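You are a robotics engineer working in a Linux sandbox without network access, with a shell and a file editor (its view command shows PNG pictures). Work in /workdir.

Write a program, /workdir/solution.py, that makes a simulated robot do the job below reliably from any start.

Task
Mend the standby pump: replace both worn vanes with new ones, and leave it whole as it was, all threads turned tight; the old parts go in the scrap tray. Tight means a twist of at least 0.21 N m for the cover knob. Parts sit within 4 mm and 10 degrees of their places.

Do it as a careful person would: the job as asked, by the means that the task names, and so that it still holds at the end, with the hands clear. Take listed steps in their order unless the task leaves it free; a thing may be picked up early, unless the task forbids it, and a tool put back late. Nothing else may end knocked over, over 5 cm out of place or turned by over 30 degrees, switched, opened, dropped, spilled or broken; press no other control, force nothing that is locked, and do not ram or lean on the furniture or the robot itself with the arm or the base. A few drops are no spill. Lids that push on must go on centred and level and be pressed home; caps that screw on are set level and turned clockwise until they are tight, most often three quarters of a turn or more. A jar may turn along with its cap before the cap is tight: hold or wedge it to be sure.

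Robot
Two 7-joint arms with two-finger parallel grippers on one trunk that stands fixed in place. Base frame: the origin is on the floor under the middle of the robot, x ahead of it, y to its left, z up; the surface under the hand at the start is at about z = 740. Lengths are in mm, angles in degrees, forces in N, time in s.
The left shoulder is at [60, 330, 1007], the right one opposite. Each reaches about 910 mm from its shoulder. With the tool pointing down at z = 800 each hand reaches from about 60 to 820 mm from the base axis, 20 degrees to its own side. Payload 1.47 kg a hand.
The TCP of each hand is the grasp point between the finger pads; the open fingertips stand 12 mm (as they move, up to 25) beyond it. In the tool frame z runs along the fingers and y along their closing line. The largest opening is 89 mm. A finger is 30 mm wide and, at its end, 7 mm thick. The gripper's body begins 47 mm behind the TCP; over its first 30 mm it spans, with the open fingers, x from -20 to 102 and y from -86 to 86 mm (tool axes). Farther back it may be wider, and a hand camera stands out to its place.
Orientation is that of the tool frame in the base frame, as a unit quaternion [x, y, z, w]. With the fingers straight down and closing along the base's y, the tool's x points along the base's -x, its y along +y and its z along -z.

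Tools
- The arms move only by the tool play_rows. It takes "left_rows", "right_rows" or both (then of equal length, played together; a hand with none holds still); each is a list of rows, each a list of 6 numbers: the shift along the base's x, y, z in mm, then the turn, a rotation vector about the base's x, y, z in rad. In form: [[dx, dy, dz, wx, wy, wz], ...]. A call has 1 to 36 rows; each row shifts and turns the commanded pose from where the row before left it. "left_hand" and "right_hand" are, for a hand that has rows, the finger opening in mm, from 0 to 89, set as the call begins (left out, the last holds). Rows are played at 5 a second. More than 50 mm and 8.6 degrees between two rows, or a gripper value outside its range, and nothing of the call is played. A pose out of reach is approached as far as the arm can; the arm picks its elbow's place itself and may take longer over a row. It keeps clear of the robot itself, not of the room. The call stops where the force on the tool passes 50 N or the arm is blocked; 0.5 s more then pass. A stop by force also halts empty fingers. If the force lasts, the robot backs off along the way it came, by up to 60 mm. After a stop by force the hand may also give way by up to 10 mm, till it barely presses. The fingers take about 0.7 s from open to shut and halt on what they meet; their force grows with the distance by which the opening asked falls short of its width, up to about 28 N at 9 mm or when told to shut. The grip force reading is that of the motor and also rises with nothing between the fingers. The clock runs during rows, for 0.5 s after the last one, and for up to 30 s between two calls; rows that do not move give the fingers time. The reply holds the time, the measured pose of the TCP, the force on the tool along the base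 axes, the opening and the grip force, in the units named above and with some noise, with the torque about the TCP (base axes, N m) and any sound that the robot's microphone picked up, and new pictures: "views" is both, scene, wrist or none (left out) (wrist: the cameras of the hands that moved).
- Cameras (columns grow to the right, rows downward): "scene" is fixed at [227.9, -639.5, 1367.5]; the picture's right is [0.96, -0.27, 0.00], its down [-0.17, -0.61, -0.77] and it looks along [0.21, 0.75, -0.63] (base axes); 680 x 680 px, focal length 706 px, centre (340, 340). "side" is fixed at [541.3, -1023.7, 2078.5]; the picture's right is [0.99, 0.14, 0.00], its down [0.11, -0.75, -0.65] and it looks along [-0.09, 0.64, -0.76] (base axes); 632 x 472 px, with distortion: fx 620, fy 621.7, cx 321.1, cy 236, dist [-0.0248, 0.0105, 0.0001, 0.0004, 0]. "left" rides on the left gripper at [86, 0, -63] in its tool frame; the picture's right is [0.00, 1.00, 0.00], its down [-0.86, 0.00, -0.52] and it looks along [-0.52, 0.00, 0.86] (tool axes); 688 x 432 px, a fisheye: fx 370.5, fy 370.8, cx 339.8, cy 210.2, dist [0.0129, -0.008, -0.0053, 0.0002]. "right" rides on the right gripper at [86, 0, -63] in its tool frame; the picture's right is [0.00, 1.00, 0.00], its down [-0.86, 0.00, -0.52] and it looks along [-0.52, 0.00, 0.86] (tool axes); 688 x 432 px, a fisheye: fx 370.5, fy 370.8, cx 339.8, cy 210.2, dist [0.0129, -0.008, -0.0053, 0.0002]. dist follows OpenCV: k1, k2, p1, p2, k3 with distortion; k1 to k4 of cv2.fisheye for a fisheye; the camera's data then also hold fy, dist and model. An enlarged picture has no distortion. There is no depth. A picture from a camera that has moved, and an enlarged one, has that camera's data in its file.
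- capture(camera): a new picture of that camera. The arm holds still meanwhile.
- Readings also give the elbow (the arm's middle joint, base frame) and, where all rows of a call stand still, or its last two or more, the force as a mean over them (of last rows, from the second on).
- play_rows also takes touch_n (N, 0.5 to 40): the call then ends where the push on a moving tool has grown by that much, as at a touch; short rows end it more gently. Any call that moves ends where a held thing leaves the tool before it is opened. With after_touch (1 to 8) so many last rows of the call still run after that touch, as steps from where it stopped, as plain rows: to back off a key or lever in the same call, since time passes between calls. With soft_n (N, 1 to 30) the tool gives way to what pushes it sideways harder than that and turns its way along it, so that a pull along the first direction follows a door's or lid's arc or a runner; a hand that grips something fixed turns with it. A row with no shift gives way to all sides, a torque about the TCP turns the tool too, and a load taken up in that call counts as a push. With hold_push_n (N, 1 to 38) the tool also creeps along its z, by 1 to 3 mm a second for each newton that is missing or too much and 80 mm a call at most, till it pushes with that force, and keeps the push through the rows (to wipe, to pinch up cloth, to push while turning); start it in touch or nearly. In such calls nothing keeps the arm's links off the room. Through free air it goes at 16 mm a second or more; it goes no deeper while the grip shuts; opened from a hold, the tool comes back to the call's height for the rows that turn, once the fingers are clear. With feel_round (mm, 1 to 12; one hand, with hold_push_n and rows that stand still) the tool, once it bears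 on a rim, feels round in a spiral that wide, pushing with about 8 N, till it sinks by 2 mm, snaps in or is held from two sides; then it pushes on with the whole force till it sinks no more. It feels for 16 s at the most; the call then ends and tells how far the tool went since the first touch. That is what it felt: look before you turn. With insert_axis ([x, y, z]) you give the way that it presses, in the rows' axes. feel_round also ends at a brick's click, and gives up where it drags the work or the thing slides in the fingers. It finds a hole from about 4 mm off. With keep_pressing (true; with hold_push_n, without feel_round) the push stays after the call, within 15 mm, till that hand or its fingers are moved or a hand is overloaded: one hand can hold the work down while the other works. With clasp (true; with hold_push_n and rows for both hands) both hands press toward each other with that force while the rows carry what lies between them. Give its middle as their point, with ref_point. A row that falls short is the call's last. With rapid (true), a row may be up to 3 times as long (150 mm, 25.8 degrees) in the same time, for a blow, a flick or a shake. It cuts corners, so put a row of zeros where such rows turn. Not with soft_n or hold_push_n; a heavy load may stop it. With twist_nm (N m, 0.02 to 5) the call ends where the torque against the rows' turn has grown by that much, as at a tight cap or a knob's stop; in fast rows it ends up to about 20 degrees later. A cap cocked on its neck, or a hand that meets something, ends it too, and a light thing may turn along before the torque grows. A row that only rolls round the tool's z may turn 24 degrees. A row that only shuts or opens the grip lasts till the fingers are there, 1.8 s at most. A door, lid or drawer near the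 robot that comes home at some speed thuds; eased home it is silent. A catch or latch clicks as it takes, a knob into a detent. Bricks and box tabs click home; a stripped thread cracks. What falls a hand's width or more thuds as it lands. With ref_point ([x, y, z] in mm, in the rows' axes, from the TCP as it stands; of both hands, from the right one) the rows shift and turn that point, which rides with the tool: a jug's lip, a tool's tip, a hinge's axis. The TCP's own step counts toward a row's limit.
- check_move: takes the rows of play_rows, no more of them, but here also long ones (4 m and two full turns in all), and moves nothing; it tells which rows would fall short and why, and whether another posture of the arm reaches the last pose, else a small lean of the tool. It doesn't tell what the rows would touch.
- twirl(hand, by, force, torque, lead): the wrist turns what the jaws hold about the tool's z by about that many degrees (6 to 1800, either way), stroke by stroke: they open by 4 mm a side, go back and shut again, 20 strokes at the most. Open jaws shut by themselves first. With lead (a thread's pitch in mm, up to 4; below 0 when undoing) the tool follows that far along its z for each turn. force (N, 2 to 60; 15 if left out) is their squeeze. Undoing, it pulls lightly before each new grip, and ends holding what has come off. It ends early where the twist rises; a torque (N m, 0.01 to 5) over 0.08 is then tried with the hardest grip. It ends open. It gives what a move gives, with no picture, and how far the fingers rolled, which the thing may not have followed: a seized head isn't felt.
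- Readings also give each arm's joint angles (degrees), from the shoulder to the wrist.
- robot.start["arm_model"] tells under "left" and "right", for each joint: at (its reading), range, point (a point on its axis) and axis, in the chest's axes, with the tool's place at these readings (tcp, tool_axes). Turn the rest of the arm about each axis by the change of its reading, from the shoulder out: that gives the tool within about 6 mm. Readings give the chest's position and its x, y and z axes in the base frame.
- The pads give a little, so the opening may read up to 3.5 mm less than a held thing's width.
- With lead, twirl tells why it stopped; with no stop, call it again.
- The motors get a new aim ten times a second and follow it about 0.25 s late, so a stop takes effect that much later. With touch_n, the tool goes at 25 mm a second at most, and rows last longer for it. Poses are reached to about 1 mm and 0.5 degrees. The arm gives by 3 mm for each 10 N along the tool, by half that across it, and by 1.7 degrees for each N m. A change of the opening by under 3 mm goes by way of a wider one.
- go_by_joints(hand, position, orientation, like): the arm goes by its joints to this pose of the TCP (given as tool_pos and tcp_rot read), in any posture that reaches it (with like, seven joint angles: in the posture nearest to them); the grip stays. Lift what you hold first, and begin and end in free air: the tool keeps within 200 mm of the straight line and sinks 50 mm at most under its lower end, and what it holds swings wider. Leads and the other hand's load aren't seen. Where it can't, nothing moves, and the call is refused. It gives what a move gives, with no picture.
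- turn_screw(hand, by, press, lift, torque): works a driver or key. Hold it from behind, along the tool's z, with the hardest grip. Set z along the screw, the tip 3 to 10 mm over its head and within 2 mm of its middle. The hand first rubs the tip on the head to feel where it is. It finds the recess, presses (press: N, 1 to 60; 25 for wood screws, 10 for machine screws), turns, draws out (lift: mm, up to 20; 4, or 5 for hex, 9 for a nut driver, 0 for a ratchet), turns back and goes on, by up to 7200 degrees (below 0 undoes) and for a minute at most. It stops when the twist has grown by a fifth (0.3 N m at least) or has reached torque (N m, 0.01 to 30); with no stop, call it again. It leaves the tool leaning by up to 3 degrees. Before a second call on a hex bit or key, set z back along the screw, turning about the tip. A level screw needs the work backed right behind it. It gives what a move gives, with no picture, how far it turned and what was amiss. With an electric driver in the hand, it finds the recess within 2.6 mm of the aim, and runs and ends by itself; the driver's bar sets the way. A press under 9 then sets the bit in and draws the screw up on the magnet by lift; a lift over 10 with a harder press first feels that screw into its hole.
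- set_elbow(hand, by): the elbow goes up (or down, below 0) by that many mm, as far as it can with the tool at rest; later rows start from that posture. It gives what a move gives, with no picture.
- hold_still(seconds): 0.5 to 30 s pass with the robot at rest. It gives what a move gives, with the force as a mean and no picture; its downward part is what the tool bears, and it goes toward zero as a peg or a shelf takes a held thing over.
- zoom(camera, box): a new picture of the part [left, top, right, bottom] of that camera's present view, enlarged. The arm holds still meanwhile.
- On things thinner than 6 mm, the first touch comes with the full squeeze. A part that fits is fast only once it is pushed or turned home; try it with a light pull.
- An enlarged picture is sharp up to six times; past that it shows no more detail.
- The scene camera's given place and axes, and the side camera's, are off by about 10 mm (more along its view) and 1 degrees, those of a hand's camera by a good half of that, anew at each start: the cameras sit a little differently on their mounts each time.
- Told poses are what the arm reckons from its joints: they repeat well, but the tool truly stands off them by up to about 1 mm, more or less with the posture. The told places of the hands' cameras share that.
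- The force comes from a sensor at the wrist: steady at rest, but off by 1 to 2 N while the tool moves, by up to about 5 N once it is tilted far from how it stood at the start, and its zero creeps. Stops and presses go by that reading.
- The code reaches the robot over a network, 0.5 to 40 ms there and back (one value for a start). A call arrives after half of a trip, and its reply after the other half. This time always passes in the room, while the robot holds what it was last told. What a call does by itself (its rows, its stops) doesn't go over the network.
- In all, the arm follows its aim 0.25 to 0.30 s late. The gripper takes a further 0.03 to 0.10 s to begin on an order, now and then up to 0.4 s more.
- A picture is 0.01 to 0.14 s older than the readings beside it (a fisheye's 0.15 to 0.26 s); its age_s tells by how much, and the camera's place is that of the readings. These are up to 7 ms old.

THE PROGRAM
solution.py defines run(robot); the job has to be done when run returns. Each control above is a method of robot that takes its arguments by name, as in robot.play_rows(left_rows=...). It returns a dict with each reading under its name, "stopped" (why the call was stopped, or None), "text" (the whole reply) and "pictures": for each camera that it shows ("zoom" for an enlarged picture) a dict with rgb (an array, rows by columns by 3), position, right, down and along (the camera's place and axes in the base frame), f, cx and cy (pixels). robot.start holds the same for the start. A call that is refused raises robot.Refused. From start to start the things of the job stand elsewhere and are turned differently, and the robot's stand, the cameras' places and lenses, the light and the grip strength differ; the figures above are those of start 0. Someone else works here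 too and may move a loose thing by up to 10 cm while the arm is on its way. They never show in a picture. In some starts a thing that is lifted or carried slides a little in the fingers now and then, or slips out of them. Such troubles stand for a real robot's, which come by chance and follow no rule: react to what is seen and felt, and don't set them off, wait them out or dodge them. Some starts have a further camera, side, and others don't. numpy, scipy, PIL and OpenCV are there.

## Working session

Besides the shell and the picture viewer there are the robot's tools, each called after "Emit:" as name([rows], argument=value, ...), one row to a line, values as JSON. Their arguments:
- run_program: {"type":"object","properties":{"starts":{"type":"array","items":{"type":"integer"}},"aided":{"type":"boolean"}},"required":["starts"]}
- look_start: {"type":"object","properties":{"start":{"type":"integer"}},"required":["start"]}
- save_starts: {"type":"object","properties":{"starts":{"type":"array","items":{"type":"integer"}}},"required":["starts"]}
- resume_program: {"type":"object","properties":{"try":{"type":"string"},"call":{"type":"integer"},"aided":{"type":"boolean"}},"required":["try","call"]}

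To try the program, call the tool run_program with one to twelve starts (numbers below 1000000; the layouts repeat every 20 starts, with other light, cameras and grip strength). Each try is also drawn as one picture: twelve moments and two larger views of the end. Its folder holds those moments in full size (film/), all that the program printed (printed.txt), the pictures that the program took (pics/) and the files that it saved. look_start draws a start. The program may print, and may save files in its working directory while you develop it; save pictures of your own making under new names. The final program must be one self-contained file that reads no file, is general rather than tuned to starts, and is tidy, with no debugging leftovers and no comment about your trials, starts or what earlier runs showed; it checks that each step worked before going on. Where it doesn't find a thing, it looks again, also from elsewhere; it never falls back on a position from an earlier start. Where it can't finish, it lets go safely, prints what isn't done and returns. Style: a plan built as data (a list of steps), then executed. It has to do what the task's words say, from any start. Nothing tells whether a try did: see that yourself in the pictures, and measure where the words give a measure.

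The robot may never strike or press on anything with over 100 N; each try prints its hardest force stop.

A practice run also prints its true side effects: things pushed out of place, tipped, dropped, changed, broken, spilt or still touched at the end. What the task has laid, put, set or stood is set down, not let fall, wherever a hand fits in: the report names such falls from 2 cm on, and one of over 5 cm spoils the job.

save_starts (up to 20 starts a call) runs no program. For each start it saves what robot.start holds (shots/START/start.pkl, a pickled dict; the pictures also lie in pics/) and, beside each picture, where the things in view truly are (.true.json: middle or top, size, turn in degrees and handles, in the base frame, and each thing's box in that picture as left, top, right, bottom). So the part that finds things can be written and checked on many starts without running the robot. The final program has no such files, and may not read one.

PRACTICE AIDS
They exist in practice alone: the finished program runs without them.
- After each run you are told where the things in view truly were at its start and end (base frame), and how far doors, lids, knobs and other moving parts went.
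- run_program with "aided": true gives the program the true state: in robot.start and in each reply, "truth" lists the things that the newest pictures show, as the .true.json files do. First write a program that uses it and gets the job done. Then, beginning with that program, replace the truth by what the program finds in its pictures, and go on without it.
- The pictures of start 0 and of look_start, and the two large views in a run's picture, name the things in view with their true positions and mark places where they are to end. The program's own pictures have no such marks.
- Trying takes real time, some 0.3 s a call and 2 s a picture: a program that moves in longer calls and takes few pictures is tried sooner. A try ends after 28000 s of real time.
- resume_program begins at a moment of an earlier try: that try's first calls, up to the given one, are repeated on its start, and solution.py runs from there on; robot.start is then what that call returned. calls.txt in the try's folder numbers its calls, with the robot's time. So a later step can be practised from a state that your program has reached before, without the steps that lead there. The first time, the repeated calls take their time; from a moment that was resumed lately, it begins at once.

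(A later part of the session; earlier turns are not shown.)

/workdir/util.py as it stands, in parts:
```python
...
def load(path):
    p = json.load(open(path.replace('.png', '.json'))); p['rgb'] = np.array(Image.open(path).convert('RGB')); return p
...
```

Emit:
run_program(starts=[1,2,3,4,5,6,7,21], aided=true)

```text
start 1: the program ran to its end; ended at 79 s after 48 calls; force stops 0; side effects: none; picture: runs/011_start1/film.png
truly, at the start (base frame, mm): pump cover middle [420.0, 10.0, 821.0], turned -90.0 degrees; carbon vane middle [410.0, 260.0, 762.0], turned 0.0 degrees; carbon vane middle [410.0, 200.0, 762.0], turned 0.0 degrees; cover knob middle [420.0, 92.0, 824.0], turned -90.0 degrees; cover knob middle [420.0, -72.0, 824.0], turned -90.0 degrees; scrap tray top [388.0, -236.0, 744.0], turned -85.0 degrees; scrap tray middle [388.0, -236.0, 752.0], turned -85.0 degrees; tin middle [480.0, -415.0, 749.0], turned -81.0 degrees; loupe middle [390.0, -425.0, 749.0], turned -90.0 degrees; tin middle [300.0, -420.0, 749.0], turned -115.0 degrees
truly, at the end (base frame, mm): pump cover middle [420.0, 10.0, 821.0], turned -90.0 degrees; carbon vane middle [310.0, 259.0, 762.0], turned 0.0 degrees; carbon vane middle [310.0, 200.0, 762.0], turned 0.0 degrees; cover knob middle [420.0, 92.0, 824.0], turned -90.0 degrees; cover knob middle [420.0, -72.0, 824.0], turned -90.0 degrees; scrap tray top [388.0, -236.0, 744.0], turned -85.0 degrees; scrap tray middle [388.0, -236.0, 752.0], turned -85.0 degrees; tin middle [480.0, -415.0, 749.0], turned -81.0 degrees; loupe middle [390.0, -425.0, 749.0], turned -90.0 degrees; tin middle [300.0, -420.0, 749.0], turned -115.0 degrees
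lift t 14.5 [12.   0.4 26.3] 0.0 0 op 4.8 
live t 19.0 [11.7  0.1 27.1] 0.0 0 op 4.8 
carry0 t 19.0 [11.7  0.1 27.1] 0.0 0 op 4.8 
carry1 t 24.3 [12.1 -0.1 27.1] 0.0 0 op 4.8 
carry2 t 29.6 [11.1  0.1 26.6] 0.0 1 op 4.8 
carry3 t 35.1 [12.   0.  26.2] 0.0 0 op 4.8 
lift t 51.9 [12.1 -0.  27.1] 0.0 0 op 4.8 
live t 56.4 [12.2  0.6 27.2] 0.0 0 op 4.8 
carry0 t 56.4 [12.2  0.6 27.2] 0.0 0 op 4.8 
carry1 t 62.2 [12.   0.2 26.6] 0.0 0 op 4.8 
carry2 t 67.5 [11.9  0.  26.8] 0.0 0 op 4.8 
carry3 t 72.6 [11.5  0.5 27.4] 0.0 0 op 4.8

start 2: the program ran to its end; ended at 66 s after 40 calls; force stops 0; side effects: none; picture: runs/011_start2/film.png
truly, at the start (base frame, mm): pump cover middle [420.0, 10.0, 821.0], turned -90.0 degrees; carbon vane middle [410.0, 260.0, 762.0], turned 0.0 degrees; carbon vane middle [410.0, 200.0, 762.0], turned 0.0 degrees; cover knob middle [420.0, 92.0, 824.0], turned -90.0 degrees; cover knob middle [420.0, -72.0, 824.0], turned -90.0 degrees; scrap tray top [469.0, -253.0, 744.0], turned -88.0 degrees; scrap tray middle [469.0, -253.0, 752.0], turned -88.0 degrees
truly, at the end (base frame, mm): pump cover middle [420.0, 10.0, 821.0], turned -90.0 degrees; carbon vane middle [343.0, 259.0, 762.0], turned -5.0 degrees; carbon vane middle [309.0, 200.0, 762.0], turned 0.0 degrees; cover knob middle [420.0, 92.0, 824.0], turned -90.0 degrees; cover knob middle [420.0, -72.0, 824.0], turned -90.0 degrees; scrap tray top [469.0, -253.0, 744.0], turned -88.0 degrees; scrap tray middle [469.0, -253.0, 752.0], turned -88.0 degrees
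lift t 14.8 [12.1  0.  25.8] 0.0 0 op 4.9 
live t 19.4 [12.   0.3 27.8] 0.0 2 op 4.9 
carry0 t 19.4 [12.   0.3 27.8] 0.0 2 op 4.9 
carry1 t 25.0 [11.6  0.2 27.9] 0.0 2 op 4.9 
carry2 t 30.4 [11.9  0.6 27.3] 0.0 2 op 4.9 
carry3 t 35.9 [11.6  0.3 27.1] 0.0 2 op 4.9 
lift t 52.5 [11.6 -0.2 27.2] 0.0 0 op 4.9 
live t 57.1 [12.2  0.  26.7] 0.0 0 op 4.9 
carry0 t 57.1 [12.2  0.  26.7] 0.0 0 op 4.9 
carry1 t 62.7 [45.4  2.1 97.6] -5.0 0 op 0.0

start 3: the program ran to its end; ended at 77 s after 48 calls; force stops 0; side effects: none; picture: runs/011_start3/film.png
truly, at the start (base frame, mm): pump cover middle [420.0, 10.0, 821.0], turned -90.0 degrees; carbon vane middle [410.0, 260.0, 762.0], turned 0.0 degrees; carbon vane middle [410.0, 200.0, 762.0], turned 0.0 degrees; cover knob middle [420.0, 92.0, 824.0], turned -90.0 degrees; cover knob middle [420.0, -72.0, 824.0], turned -90.0 degrees; scrap tray top [522.0, -213.0, 744.0], turned -72.0 degrees; scrap tray middle [522.0, -213.0, 752.0], turned -72.0 degrees
truly, at the end (base frame, mm): pump cover middle [420.0, 10.0, 821.0], turned -90.0 degrees; carbon vane middle [309.0, 261.0, 762.0], turned 0.0 degrees; carbon vane middle [311.0, 200.0, 762.0], turned 0.0 degrees; cover knob middle [420.0, 92.0, 824.0], turned -90.0 degrees; cover knob middle [420.0, -72.0, 824.0], turned -90.0 degrees; scrap tray top [522.0, -213.0, 744.0], turned -72.0 degrees; scrap tray middle [522.0, -213.0, 752.0], turned -72.0 degrees
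lift t 14.3 [11.7 -0.8 27.6] 0.0 0 op 4.8 
live t 18.8 [12.4 -1.1 27.2] 0.0 0 op 4.8 
carry0 t 18.8 [12.4 -1.1 27.2] 0.0 0 op 4.8 
carry1 t 24.1 [12.5 -0.5 27.1] 0.0 0 op 4.8 
carry2 t 29.4 [12.  -0.8 26.7] 0.0 0 op 4.8 
carry3 t 35.0 [12.1 -0.3 27.2] 0.0 0 op 4.8 
lift t 51.1 [12.6 -1.4 26.4] 0.0 0 op 4.8 
live t 55.4 [12.  -1.1 28.8] 0.0 3 op 4.8 
carry0 t 55.4 [12.  -1.1 28.8] 0.0 3 op 4.8 
carry1 t 60.9 [11.9 -0.9 28.3] 0.0 3 op 4.8 
carry2 t 66.2 [12.1 -0.5 28.8] 0.0 2 op 4.8 
carry3 t 71.7 [11.6 -0.4 28.2] 0.0 2 op 4.8

start 4: the program ran to its end; ended at 79 s after 48 calls; force stops 0; side effects: none; picture: runs/011_start4/film.png
truly, at the start (base frame, mm): pump cover middle [420.0, 10.0, 821.0], turned -90.0 degrees; carbon vane middle [410.0, 260.0, 762.0], turned 0.0 degrees; carbon vane middle [410.0, 200.0, 762.0], turned 0.0 degrees; cover knob middle [420.0, 92.0, 824.0], turned -90.0 degrees; cover knob middle [420.0, -72.0, 824.0], turned -90.0 degrees; scrap tray top [454.0, -204.0, 744.0], turned -90.0 degrees; scrap tray middle [454.0, -204.0, 752.0], turned -90.0 degrees
truly, at the end (base frame, mm): pump cover middle [420.0, 10.0, 821.0], turned -90.0 degrees; carbon vane middle [310.0, 260.0, 762.0], turned 0.0 degrees; carbon vane middle [311.0, 200.0, 762.0], turned 0.0 degrees; cover knob middle [420.0, 92.0, 824.0], turned -90.0 degrees; cover knob middle [420.0, -72.0, 824.0], turned -90.0 degrees; scrap tray top [454.0, -204.0, 744.0], turned -90.0 degrees; scrap tray middle [454.0, -204.0, 752.0], turned -90.0 degrees
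lift t 14.3 [12.8  0.  26.5] 0.0 0 op 4.7 
live t 18.7 [11.7 -0.1 26.2] 0.0 0 op 4.7 
carry0 t 18.7 [11.7 -0.1 26.2] 0.0 0 op 4.7 
carry1 t 24.0 [12.2 -0.6 26.8] 0.0 0 op 4.7 
carry2 t 29.6 [12.3  0.2 26.9] 0.0 0 op 4.7 
carry3 t 35.2 [12.3 -0.1 27.2] 0.0 0 op 4.7 
lift t 51.7 [11.5 -0.6 26.6] 0.0 0 op 4.7 
live t 56.3 [11.4 -0.3 27.2] 0.0 0 op 4.7 
carry0 t 56.3 [11.4 -0.3 27.2] 0.0 0 op 4.7 
carry1 t 61.8 [11.1 -0.1 26.3] 0.0 0 op 4.7 
carry2 t 67.4 [11.3 -0.6 27.2] 0.0 0 op 4.7 
carry3 t 72.9 [11.4 -0.2 27. ] 0.0 0 op 4.7

start 5: the program ran to its end; ended at 59 s after 37 calls; force stops 0; side effects: none; picture: runs/011_start5/film.png
truly, at the start (base frame, mm): pump cover middle [420.0, 10.0, 821.0], turned -90.0 degrees; carbon vane middle [410.0, 260.0, 762.0], turned 0.0 degrees; carbon vane middle [410.0, 200.0, 762.0], turned 0.0 degrees; cover knob middle [420.0, 92.0, 824.0], turned -90.0 degrees; cover knob middle [420.0, -72.0, 824.0], turned -90.0 degrees; scrap tray top [478.0, -217.0, 744.0], turned -121.0 degrees; scrap tray middle [478.0, -217.0, 752.0], turned -121.0 degrees; tin middle [480.0, -415.0, 749.0], turned -81.0 degrees; loupe middle [390.0, -425.0, 749.0], turned -90.0 degrees; tin middle [300.0, -420.0, 749.0], turned -115.0 degrees; leaflet middle [758.0, -38.0, 873.0], turned -90.0 degrees
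truly, at the end (base frame, mm): pump cover middle [420.0, 10.0, 821.0], turned -90.0 degrees; carbon vane middle [310.0, 259.0, 762.0], turned 0.0 degrees; carbon vane middle [456.0, 194.0, 762.0], turned -23.0 degrees; cover knob middle [420.0, 92.0, 824.0], turned -90.0 degrees; cover knob middle [420.0, -72.0, 824.0], turned -90.0 degrees; scrap tray top [478.0, -217.0, 744.0], turned -121.0 degrees; scrap tray middle [478.0, -217.0, 752.0], turned -121.0 degrees; tin middle [480.0, -415.0, 749.0], turned -81.0 degrees; loupe middle [390.0, -425.0, 749.0], turned -90.0 degrees; tin middle [300.0, -420.0, 749.0], turned -115.0 degrees; leaflet middle [758.0, -38.0, 873.0], turned -90.0 degrees
lift t 14.5 [12.  -0.1 27. ] 0.0 0 op 4.8 
live t 18.6 [ 33.6 -66.3  97.3] 0.0 0 op 0.0 stopped in row 9 (left hand): the held thing left the tool; the comman
carry0 t 18.6 [ 33.6 -66.3  97.3] 0.0 0 op 0.0 stopped in row 9 (left hand): the held thing left the tool; the comman
lift t 32.0 [11.6 -0.2 27.7] 0.0 0 op 4.8 
live t 36.5 [11.3  0.3 27.3] 0.0 1 op 4.8 
carry0 t 36.5 [11.3  0.3 27.3] 0.0 1 op 4.8 
carry1 t 41.8 [10.9  0.5 27.4] 0.0 1 op 4.8 
carry2 t 47.2 [11.1  0.6 26.6] 0.0 0 op 4.8 
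carry3 t 52.8 [11.4  0.9 26.5] 0.0 1 op 4.8

start 6: the program ran to its end; ended at 78 s after 48 calls; force stops 0; side effects: none; picture: runs/011_start6/film.png
truly, at the start (base frame, mm): pump cover middle [470.0, 110.0, 821.0], turned -90.0 degrees; carbon vane middle [460.0, 360.0, 762.0], turned 0.0 degrees; carbon vane middle [460.0, 300.0, 762.0], turned 0.0 degrees; cover knob middle [470.0, 192.0, 824.0], turned -90.0 degrees; cover knob middle [470.0, 28.0, 824.0], turned -90.0 degrees; scrap tray top [379.0, -132.0, 744.0], turned -106.0 degrees; scrap tray middle [379.0, -132.0, 752.0], turned -106.0 degrees; tin middle [530.0, -315.0, 749.0], turned -81.0 degrees; loupe middle [440.0, -325.0, 749.0], turned -90.0 degrees; tin middle [350.0, -320.0, 749.0], turned -115.0 degrees; leaflet middle [795.0, 151.0, 873.0], turned -83.0 degrees
truly, at the end (base frame, mm): pump cover middle [470.0, 110.0, 821.0], turned -90.0 degrees; carbon vane middle [360.0, 360.0, 762.0], turned 0.0 degrees; carbon vane middle [359.0, 301.0, 762.0], turned 0.0 degrees; cover knob middle [470.0, 192.0, 824.0], turned -90.0 degrees; cover knob middle [470.0, 28.0, 824.0], turned -90.0 degrees; scrap tray top [379.0, -132.0, 744.0], turned -106.0 degrees; scrap tray middle [379.0, -132.0, 752.0], turned -106.0 degrees; tin middle [530.0, -315.0, 749.0], turned -81.0 degrees; loupe middle [440.0, -325.0, 749.0], turned -90.0 degrees; tin middle [350.0, -320.0, 749.0], turned -115.0 degrees; leaflet middle [795.0, 151.0, 873.0], turned -83.0 degrees
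lift t 14.3 [11.2  0.1 27.7] 0.0 0 op 4.9 
live t 18.7 [11.6  0.6 27.9] 0.0 0 op 4.9 
carry0 t 18.7 [11.6  0.6 27.9] 0.0 0 op 4.9 
carry1 t 24.2 [11.4 -0.6 27.7] 0.0 1 op 4.9 
carry2 t 29.6 [11.9  0.2 27. ] 0.0 1 op 4.9 
carry3 t 35.1 [10.6 -0.3 30.6] 0.0 3 op 4.9 
lift t 51.4 [12.5 -0.5 26.5] 0.0 0 op 4.9 
live t 55.9 [12.   0.6 28.9] 0.0 2 op 4.9 
carry0 t 55.9 [12.   0.6 28.9] 0.0 2 op 4.9 
carry1 t 61.5 [11.6  0.4 28.4] 0.0 2 op 4.9 
carry2 t 67.1 [12.   0.5 28.1] 0.0 2 op 4.9 
carry3 t 72.7 [11.5 -0.2 28.8] 0.0 2 op 4.9

start 7: the program ran to its end; ended at 76 s after 46 calls; force stops 0; side effects: none; picture: runs/011_start7/film.png
truly, at the start (base frame, mm): pump cover middle [420.0, -40.0, 821.0], turned -90.0 degrees; carbon vane middle [410.0, 210.0, 762.0], turned 0.0 degrees; carbon vane middle [410.0, 150.0, 762.0], turned 0.0 degrees; cover knob middle [420.0, 42.0, 824.0], turned -90.0 degrees; cover knob middle [420.0, -122.0, 824.0], turned -90.0 degrees; scrap tray top [527.0, -305.0, 744.0], turned -118.0 degrees; scrap tray middle [527.0, -305.0, 752.0], turned -118.0 degrees; tin middle [480.0, -465.0, 749.0], turned -81.0 degrees; loupe middle [390.0, -475.0, 749.0], turned -90.0 degrees; leaflet middle [760.0, -28.0, 873.0], turned -88.0 degrees; tin middle [300.0, -470.0, 749.0], turned -115.0 degrees
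truly, at the end (base frame, mm): pump cover middle [420.0, -40.0, 821.0], turned -90.0 degrees; carbon vane middle [311.0, 209.0, 762.0], turned 0.0 degrees; carbon vane middle [580.0, 88.0, 742.0], turned -117.0 degrees; cover knob middle [420.0, 42.0, 824.0], turned -90.0 degrees; cover knob middle [420.0, -122.0, 824.0], turned -90.0 degrees; scrap tray top [527.0, -305.0, 744.0], turned -118.0 degrees; scrap tray middle [527.0, -305.0, 752.0], turned -118.0 degrees; tin middle [480.0, -465.0, 749.0], turned -81.0 degrees; loupe middle [390.0, -475.0, 749.0], turned -90.0 degrees; leaflet middle [760.0, -28.0, 873.0], turned -88.0 degrees; tin middle [300.0, -470.0, 749.0], turned -115.0 degrees
lift t 14.4 [11.9 -0.6 26.2] 0.0 0 op 4.8 
live t 19.0 [11.4 -0.4 26.7] -1.0 0 op 4.8 
carry0 t 19.0 [11.4 -0.4 26.7] -1.0 0 op 4.8 
carry1 t 24.6 [11.7 -0.  26.9] 0.0 0 op 4.8 
carry2 t 30.2 [11.1 -0.1 26.6] 0.0 0 op 4.8 
carry3 t 35.4 [ 42.5 -68.4  97.9] 0.0 0 op 0.0 stopped in row 10 (left hand): the held thing left the tool; the comma
lift t 49.1 [11.4 -0.3 27.2] 0.0 0 op 4.8 
live t 53.8 [11.6 -0.1 26.7] 0.0 0 op 4.8 
carry0 t 53.8 [11.6 -0.1 26.7] 0.0 0 op 4.8 
carry1 t 59.2 [12.2 -0.2 27. ] 0.0 1 op 4.8 
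carry2 t 64.8 [11.7  0.4 26.6] 0.0 1 op 4.8 
carry3 t 70.0 [12.1  0.1 26.9] 0.0 0 op 4.8

start 21: the program ran to its end; ended at 79 s after 48 calls; force stops 0; side effects: none; picture: runs/011_start21/film.png
truly, at the start (base frame, mm): pump cover middle [420.0, 10.0, 821.0], turned -90.0 degrees; carbon vane middle [410.0, 260.0, 762.0], turned 0.0 degrees; carbon vane middle [410.0, 200.0, 762.0], turned 0.0 degrees; cover knob middle [420.0, 92.0, 824.0], turned -90.0 degrees; cover knob middle [420.0, -72.0, 824.0], turned -90.0 degrees; scrap tray top [388.0, -236.0, 744.0], turned -85.0 degrees; scrap tray middle [388.0, -236.0, 752.0], turned -85.0 degrees
truly, at the end (base frame, mm): pump cover middle [420.0, 10.0, 821.0], turned -90.0 degrees; carbon vane middle [309.0, 260.0, 762.0], turned 0.0 degrees; carbon vane middle [310.0, 200.0, 762.0], turned 0.0 degrees; cover knob middle [420.0, 92.0, 824.0], turned -90.0 degrees; cover knob middle [420.0, -72.0, 824.0], turned -90.0 degrees; scrap tray top [388.0, -236.0, 744.0], turned -85.0 degrees; scrap tray middle [388.0, -236.0, 752.0], turned -85.0 degrees
lift t 14.6 [11.9  0.1 27. ] 0.0 0 op 4.8 
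live t 19.2 [12.3 -0.1 26.1] 0.0 0 op 4.8 
carry0 t 19.2 [12.3 -0.1 26.1] 0.0 0 op 4.8 
carry1 t 24.9 [12.1 -0.2 26.7] 0.0 0 op 4.8 
carry2 t 30.4 [12.5 -0.1 27.1] 0.0 0 op 4.8 
carry3 t 36.1 [11.5 -0.1 27. ] 0.0 0 op 4.8 
lift t 52.6 [12.   0.1 26.8] 0.0 0 op 4.8 
live t 57.4 [11.9  0.4 27.2] 0.0 0 op 4.8 
carry0 t 57.4 [11.9  0.4 27.2] 0.0 0 op 4.8 
carry1 t 62.7 [11.6  0.  26.9] 0.0 0 op 4.8 
carry2 t 68.3 [12.2  0.4 26.8] 0.0 0 op 4.8 
carry3 t 73.7 [11.8 -0.1 26.5] 0.0 0 op 4.8
```

```bash
cd /workdir; mkdir -p src
cat > src/10_geometry.py <<'E'
# ---------------------------------------------------------------- geometry

UP = np.array([0.0, 0.0, 1.0])


def unit(v):
    return v / np.maximum(np.linalg.norm(v, axis=-1, keepdims=True), 1e-9)


def heading(degrees):
    return np.array([np.cos(np.radians(degrees)), np.sin(np.radians(degrees)), 0.0])


def bearing(v):
    return np.degrees(np.arctan2(v[1], v[0]))


def frame(place=(0, 0, 0), turn=(0, 0, 0)):
    """A pose as a 4 x 4 matrix, from a place and a rotation vector in degrees."""
    pose = np.eye(4)
    pose[:3, :3] = Rotation.from_rotvec(np.array(turn, float), degrees=True).as_matrix()
    pose[:3, 3] = place
    return pose


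def turn_of(pose):
    return Rotation.from_matrix(pose[:3, :3]).as_rotvec(degrees=True)


def carry(pose, points):
    return np.asarray(points, float) @ pose[:3, :3].T + pose[:3, 3]


def shifted(pose, by):
    return frame(by) @ pose


def tilt_of(pose):
    return np.degrees(np.arccos(np.clip(pose[2, 2], -1, 1)))


class Solid:
    """A convex body between two rings of corners, with its faces and points along its edges."""

    def __init__(self, low, high):
        self.low, self.high = low, high
        self.corners = np.vstack([low, high])
        sides = unit(np.cross(np.roll(low, -1, 0) - low, high - low))
        top = unit(np.cross(low[1] - low[0], low[2] - low[1]))
        self.normals = np.vstack([sides, -top, top])
        self.offsets = np.sum(self.normals * np.vstack([low, low[0], high[0]]), 1)
        caps = np.broadcast_to(top, sides.shape)
        start, end = np.vstack([low, high, low]), np.vstack([np.roll(low, -1, 0), np.roll(high, -1, 0), high])
        counts = np.ceil(np.linalg.norm(end - start, axis=1) / 2.0).astype(int)
        edge = np.repeat(np.arange(len(counts)), counts)
        along = np.concatenate([(np.arange(n) + 0.5) / n for n in counts])[:, None]
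        self.points = start[edge] + along * (end - start)[edge]
        self.tangents = unit(end - start)[edge]
        self.faces = np.stack([np.vstack([sides] * 3), np.vstack([-caps, caps, np.roll(sides, 1, 0)])], 1)[edge]

    def moved(self, pose):
        return Solid(carry(pose, self.low), carry(pose, self.high))

    def span(self, origins, rays, shrink=0.0):
        """Where rays enter and leave the body, in multiples of their length."""
        room = self.offsets - shrink - origins @ self.normals.T
        rate = rays @ self.normals.T
        rate = np.where(np.abs(rate) < 1e-9, 1e-9, rate)
        steps = room / rate
        return np.where(rate < 0, steps, -np.inf).max(-1), np.where(rate > 0, steps, np.inf).min(-1)


def box(xs, ys, zs):
    ring = np.array([[xs[0], ys[0], 0], [xs[1], ys[0], 0], [xs[1], ys[1], 0], [xs[0], ys[1], 0]], float)
    return Solid(ring + zs[0] * UP, ring + zs[1] * UP)


def drum(radius, zs, at=(0, 0), top_radius=None, sides=32):
    ring = np.array([heading(a) for a in np.arange(sides) * 360 / sides])
    centre = np.array([*at, 0.0])
    return Solid(centre + radius * ring + zs[0] * UP, centre + (top_radius or radius) * ring + zs[1] * UP)


def hidden(bodies, points, eye):
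    """Which points are covered from the eye by any of the bodies, each a pair (solids, pose)."""
    covered = np.zeros(len(points), bool)
    for solids, pose in bodies:
        back = np.linalg.inv(pose)
        origins = carry(back, points)
        rays = carry(back, eye) - origins
        for solid in solids:
            enter, leave = solid.span(origins, rays, 0.2)
            covered |= (enter < leave) & (leave > 0) & (enter < 1)
    return covered
E
cat > src/30_vision.py <<'E'
# ---------------------------------------------------------------- pictures

class View:
    """A picture with its camera; mount is the correction to the camera's told pose."""

    def __init__(self, picture, mount=np.eye(4), own=()):
        self.picture, self.mount, self.own = picture, mount, list(own)
        self.rgb = cv2.GaussianBlur(picture["rgb"].astype(np.float32), (0, 0), 0.8)
        self.told = frame(picture["position"])
        axes = np.array([picture["right"], picture["down"], picture["along"]]).T
        self.told[:3, :3] = Rotation.from_matrix(axes).as_matrix()
        self.focal = np.array([picture["f"], picture.get("fy", picture["f"])])
        self.centre = np.array([picture["cx"], picture["cy"]]) - 0.5
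        self.size = np.array(self.rgb.shape[1::-1])

    @property
    def pose(self):
        return self.told @ self.mount

    @property
    def eye(self):
        return self.pose[:3, 3]

    def spread(self, angle):
        """The distance from the picture's centre, in focal lengths, of rays at this angle to the axis."""
        k = self.picture.get("dist") or [0.0] * 4
        if self.picture.get("model") == "fisheye":
            angle = np.minimum(angle, 1.5)
            return angle * np.polyval([*k[3::-1], 1], angle ** 2)
        slope = np.tan(np.minimum(angle, 1.3))
        return slope * np.polyval([k[1], k[0], 1], np.minimum(slope ** 2, 1))

    def project(self, points):
        pose = self.pose
        local = (np.asarray(points, float) - pose[:3, 3]) @ pose[:3, :3]
        off = np.hypot(local[..., 0], local[..., 1]) + 1e-9
        scale = self.spread(np.arctan2(off, local[..., 2])) / off
        return local[..., :2] * scale[..., None] * self.focal + self.centre

    def rays(self, pixels):
        flat = (np.asarray(pixels, float) - self.centre) / self.focal
        angles = np.linspace(0, 1.3, 600)
        angle = np.interp(np.linalg.norm(flat, axis=-1, keepdims=True), self.spread(angles), angles)
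        return np.concatenate([unit(flat) * np.sin(angle), np.cos(angle)], -1) @ self.pose[:3, :3].T

    def on_level(self, pixels, z):
        rays = self.rays(pixels)
        return self.eye + rays * (z - self.eye[2]) / np.minimum(rays[..., 2:], -1e-3)

    def shows(self, pixels, margin=3):
        return np.all((pixels >= margin) & (pixels < self.size - 1 - margin), -1)


def sample(image, pixels):
    grid = pixels.astype(np.float32).reshape(len(pixels), -1, 2)
    values = cv2.remap(image, grid[..., 0], grid[..., 1], cv2.INTER_LINEAR, borderMode=cv2.BORDER_REPLICATE)
    return values.reshape(pixels.shape[:-1] + image.shape[2:])


def redness(rgb):
    return (rgb[..., 0] - rgb[..., 1:].max(-1)) / (rgb[..., 0] + 12)


def outline(view, solids, pose, blockers=(), creases=False):
    """The visible points on a body's edges, in its own frame, with their pixels and outward normals."""
    points, tangents, faces = (np.vstack([getattr(s, k) for s in solids]) for k in ("points", "tangents", "faces"))
    facing = np.einsum("nij,nj->ni", faces, carry(np.linalg.inv(pose), view.eye) - points) > 0
    keep = facing[:, 0] != facing[:, 1]
    if creases:
        keep |= facing.all(1) & (np.sum(faces[:, 0] * faces[:, 1], 1) < 0.5)
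    points, tangents, faces = points[keep], tangents[keep], faces[keep]
    world = carry(pose, points)
    pixels = view.project(world)
    along = unit(view.project(carry(pose, points + 0.1 * tangents)) - pixels)
    normals = np.stack([along[:, 1], -along[:, 0]], 1)
    outward = view.project(carry(pose, points + 0.1 * faces.sum(1))) - pixels
    normals *= np.where(np.sum(normals * outward, 1, keepdims=True) < 0, -1, 1)
    keep = view.shows(pixels) & ~hidden([(solids, pose), *blockers, *view.own], world, view.eye)
    return points[keep], pixels[keep], normals[keep]


def find_edges(view, pixels, normals, reach, tint=None):
    """How far along each normal the picture's edge lies, and how much each finding counts.

    With a tint, only steps from a high to a low value of it are taken; else any change of colour."""
    steps = np.arange(-reach - 1, reach + 1.01, 0.5)
    side = np.stack([-normals[:, 1], normals[:, 0]], 1)
    line = pixels[:, None] + steps[:, None] * normals[:, None]
    colours = sum(sample(view.rgb, line + k * side[:, None]) for k in (-1.5, 0, 1.5)) / 3
    if tint:
        slope = np.maximum(tint(colours[:, :-2]) - tint(colours[:, 2:]), 0)
    else:
        slope = np.linalg.norm(colours[:, 2:] - colours[:, :-2], axis=-1) / (colours.mean((1, 2))[:, None] + 30)
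    steps = steps[1:-1]
    peaks = (slope[:, 1:-1] >= slope[:, :-2]) & (slope[:, 1:-1] > slope[:, 2:])
    merit = peaks * np.sqrt(slope[:, 1:-1]) * np.exp(-0.7 * (steps[1:-1] / reach) ** 2)
    best, rows = merit.argmax(1) + 1, np.arange(len(pixels))
    before, peak, after = (slope[rows, best + k] for k in (-1, 0, 1))
    offsets = steps[best] + 0.25 * (after - before) / np.maximum(2 * peak - before - after, 1e-6)
    return np.clip(offsets, -reach, reach), np.clip((peak - 0.015) / 0.05, 0, 1) * (merit.max(1) > 0)
E
cat > src/00_head.py <<'E'
import itertools
from collections import namedtuple

import cv2
import numpy as np
from scipy import ndimage
from scipy.optimize import least_squares, minimize
from scipy.spatial.transform import Rotation
E
cat > dv.py <<'E'
import glob,pickle,sys
from PIL import Image
def use(*pats):
    g={}
    for p in pats:
        for f in sorted(glob.glob(f'/workdir/src/{p}*.py')): exec(compile(open(f).read(),f,'exec'),g)
    return g
def tile(ims,n,path='v/o.png',scale=1):
    import numpy as np,cv2
    h=max(i.shape[0] for i in ims); w=max(i.shape[1] for i in ims)
    M=np.zeros((h*((len(ims)+n-1)//n),w*n,3),np.uint8)
    for k,i in enumerate(ims): M[k//n*h:k//n*h+i.shape[0],k%n*w:k%n*w+i.shape[1]]=np.clip(i,0,255)
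    if scale!=1: M=cv2.resize(M,None,fx=scale,fy=scale,interpolation=cv2.INTER_AREA)
    Image.fromarray(M).save(path)
E
python3 -c "
from dv import *
S=pickle.load(open('runs/010_start1/shots.pkl','rb'))
tile([s['rgb'] for s in S[:8]],4,scale=.7)"
```

```text
(no output)
```

View /workdir/v/o.png

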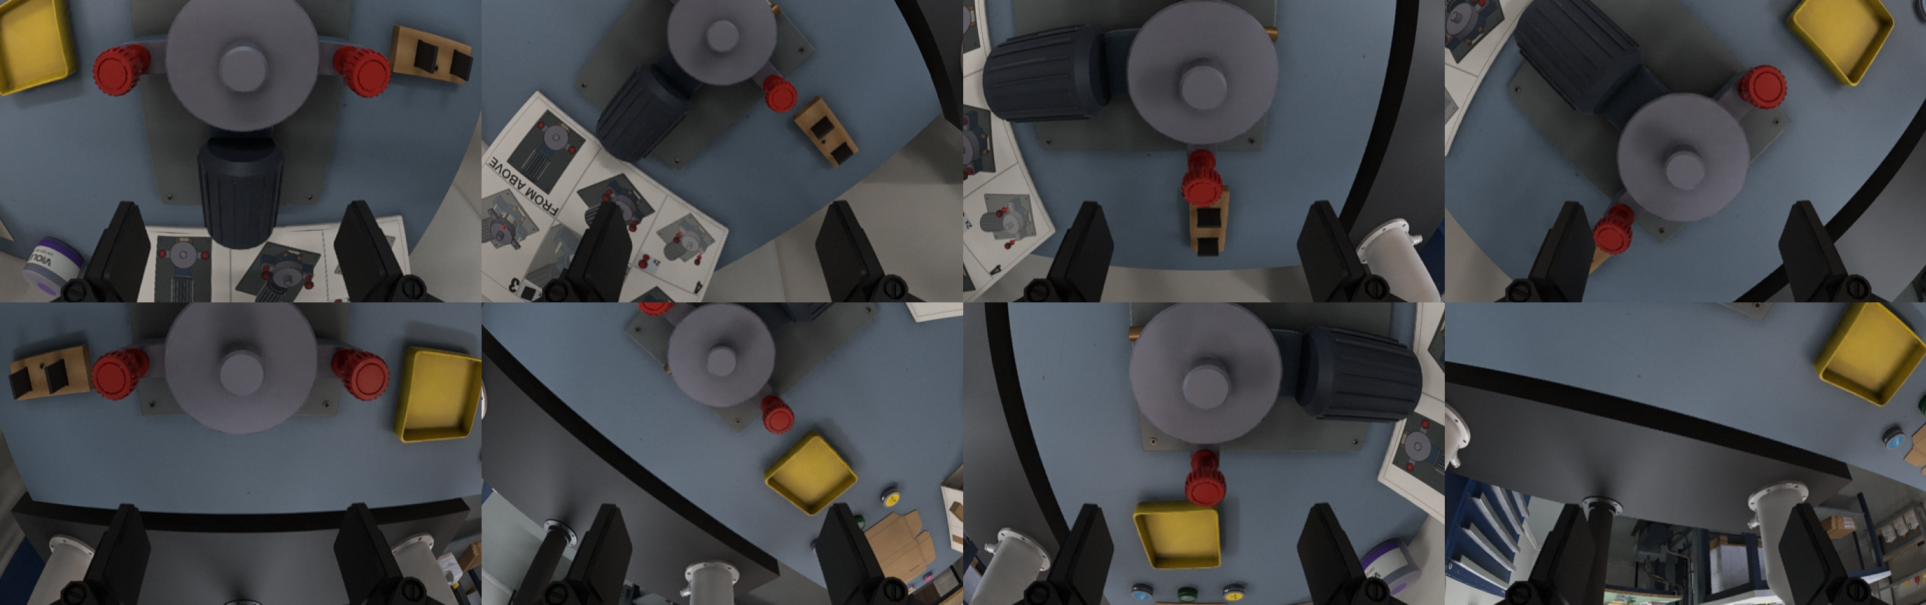

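```bash
cd /workdir; cat >> src/30_vision.py <<'E'


Piece = namedtuple("Piece", "solids pose tint creases", defaults=(np.eye(4), None, False))
Fit = namedtuple("Fit", "pose mount support")


def fit_edges(views, pieces, pose, spreads, reaches, blockers=(), mount_spreads=None):
    """Moves a body, and with mount_spreads the camera's mount too, till its edges lie on the pictures'.

    The spreads tell how far the given pose may be off: three in mm, three in degrees, in its own axes.
    The support is the share of the visible edge that the pictures bear out."""
    start_mount = views[0].mount
    scales = np.array([*spreads, *(mount_spreads or ())], float)
    change = np.zeros(len(scales))

    def posed(x):
        x = x * scales
        if mount_spreads:
            for view in views:
                view.mount = start_mount @ frame(x[6:9], x[9:])
        return pose @ frame(x[:3], x[3:6])

    def misses(x):
        body = posed(x)
        return np.concatenate([np.sum((view.project(carry(body, points)) - targets) * normals, 1)
                               for view, points, targets, normals, _ in found])

    support = 0.0
    for reach in reaches:
        body, found = posed(change), []
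        for view, piece in itertools.product(views, pieces):
            others = [(p.solids, body @ p.pose) for p in pieces if p is not piece]
            points, pixels, normals = outline(view, piece.solids, body @ piece.pose, [*others, *blockers], piece.creases)
            if len(points):
                offsets, weights = find_edges(view, pixels, normals, reach, piece.tint)
                found.append((view, carry(piece.pose, points), pixels + offsets[:, None] * normals, normals, weights))
        if not found:
            break
        trust = np.concatenate([f[-1] for f in found])
        for _ in range(4):
            miss = misses(change)
            weights = trust / (1 + (miss / (0.25 * reach)) ** 2) ** 2 / 4
            slopes = np.array([misses(change + 1e-3 * e) - miss for e in np.eye(len(change))]).T / 1e-3
            normal = slopes.T @ (slopes * weights[:, None]) + np.eye(len(change))
            change = change - np.linalg.solve(normal, slopes.T @ (weights * miss) + change)
        support = float(np.mean(trust * (np.abs(misses(change)) < 0.5 * reach)))
    return Fit(posed(change), views[0].mount, support)
E
cat > src/20_model.py <<'E'
# ---------------------------------------------------------------- shapes, in mm

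KNOB = [drum(13, (0, 4), sides=24), drum(9, (2, 33), sides=24), drum(15.7, (31, 44), sides=24)]
COVER = [drum(53, (0, 34), sides=48), drum(14, (30, 62), sides=24), box((-12, 12), (-96, 96), (0, 12))]
VANE = [box((-14.5, 14.5), (-2.5, 2.5), (0, 44))]
E
cat > t_cal.py <<'E'
from dv import *
g=use('00','10','20','30'); globals().update(g)
np.set_printoptions(precision=2,suppress=True,linewidth=160)
def draw(v,pieces,pose,blockers=(),z=2,crop=None):
    im=cv2.resize(v.picture['rgb'],None,fx=z,fy=z,interpolation=cv2.INTER_CUBIC); allp=[]
    for p in pieces:
        _,px,_=outline(v,p.solids,pose@p.pose,[(q.solids,pose@q.pose) for q in pieces if q is not p]+list(blockers),True); allp.append(px)
        for u in (px+.5)*z-.5: cv2.circle(im,(int(round(u[0]*16)),int(round(u[1]*16))),10,(0,255,0),-1,cv2.LINE_AA,4)
    if crop:
        a=np.vstack(allp)*z; lo=np.maximum(a.min(0)-crop,0).astype(int); hi=(a.max(0)+crop).astype(int); im=im[lo[1]:hi[1],lo[0]:hi[0]]
    return im
def calib(run,P):
    S=pickle.load(open(f'runs/{run}/shots.pkl','rb'))
    views=[View(s) for s in S[:7]]
    knobs=[Piece(KNOB,frame((0,y,62)),redness) for y in (82,-82)]
    cover=[Piece(COVER,frame((0,0,50)))]
    f=fit_edges(views,knobs,frame(P),[10,10,10,.01,.01,3],(25,16,10,6,4),mount_spreads=[6,6,6,1,1,1])
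    for pcs in (knobs,knobs+cover):
        f=fit_edges(views,pcs,f.pose,[10,10,10,.01,.01,3],(4,3,2,2),mount_spreads=[6,6,6,1,1,1])
        print(run,f.pose[:3,3],turn_of(f.pose),f.mount[:3,3],turn_of(f.mount),f.support)
    return S,views,f,knobs+cover
if __name__=='__main__':
    calib('010_start6',(470,110,740))
    S,views,f,pcs=calib('010_start1',(420,10,740))
    tile([draw(views[3],pcs,f.pose,z=3,crop=20),draw(views[2],pcs,f.pose,z=3,crop=20)],2)
E
time python3 t_cal.py
```

```text
Traceback (most recent call last):
  File "/workdir/t_cal.py", line 23, in <module>
    calib('010_start6',(470,110,740))
    ~~~~~^^^^^^^^^^^^^^^^^^^^^^^^^^^^
  File "/workdir/t_cal.py", line 17, in calib
    f=fit_edges(views,knobs,frame(P),[10,10,10,.01,.01,3],(25,16,10,6,4),mount_spreads=[6,6,6,1,1,1])
  File "/workdir/src/30_vision.py", line 133, in fit_edges
    points, pixels, normals = outline(view, piece.solids, body @ piece.pose, [*others, *blockers], piece.creases)
                              ~~~~~~~^^^^^^^^^^^^^^^^^^^^^^^^^^^^^^^^^^^^^^^^^^^^^^^^^^^^^^^^^^^^^^^^^^^^^^^^^^^^
  File "/workdir/src/30_vision.py", line 73, in outline
    pixels = view.project(world)
  File "/workdir/src/30_vision.py", line 37, in project
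    scale = self.spread(np.arctan2(off, local[..., 2])) / off
            ~~~~~~~~~~~^^^^^^^^^^^^^^^^^^^^^^^^^^^^^^^^
  File "/workdir/src/30_vision.py", line 26, in spread
    k = self.picture.get("dist") or [0.0] * 4
        ^^^^^^^^^^^^^^^^^^^^^^^^^^^^^^^^^^^^^
ValueError: The truth value of an array with more than one element is ambiguous. Use a.any() or a.all()

real	0m1.153s
user	0m0.897s
sys	0m0.202s
```

View /workdir/v/o.png

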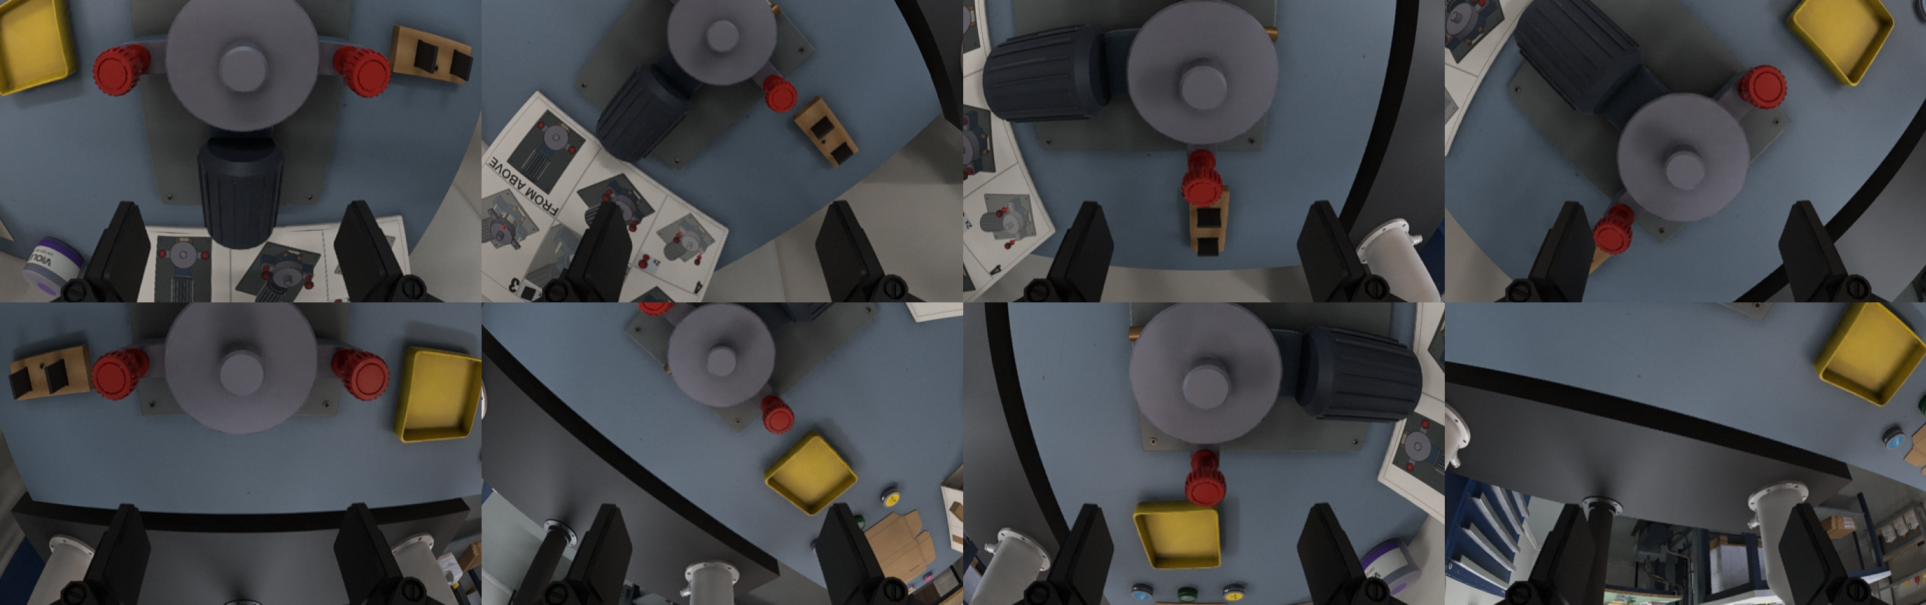

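```bash
cd /workdir; ls; echo; echo; wc -l src/*.py *.py
```

```text
aided.py
aided_lib.py
cams.py
dev_lib.py
dv.py
mk.sh
pics
runs
shots
solution.py
src
start0
summ.py
t_cal.py
util.py
v


    8 src/00_head.py
   94 src/10_geometry.py
    5 src/20_model.py
  147 src/30_vision.py
  137 aided.py
   43 aided_lib.py
   10 cams.py
   48 dev_lib.py
   14 dv.py
   63 solution.py
   11 summ.py
   25 t_cal.py
   27 util.py
  632 total
```

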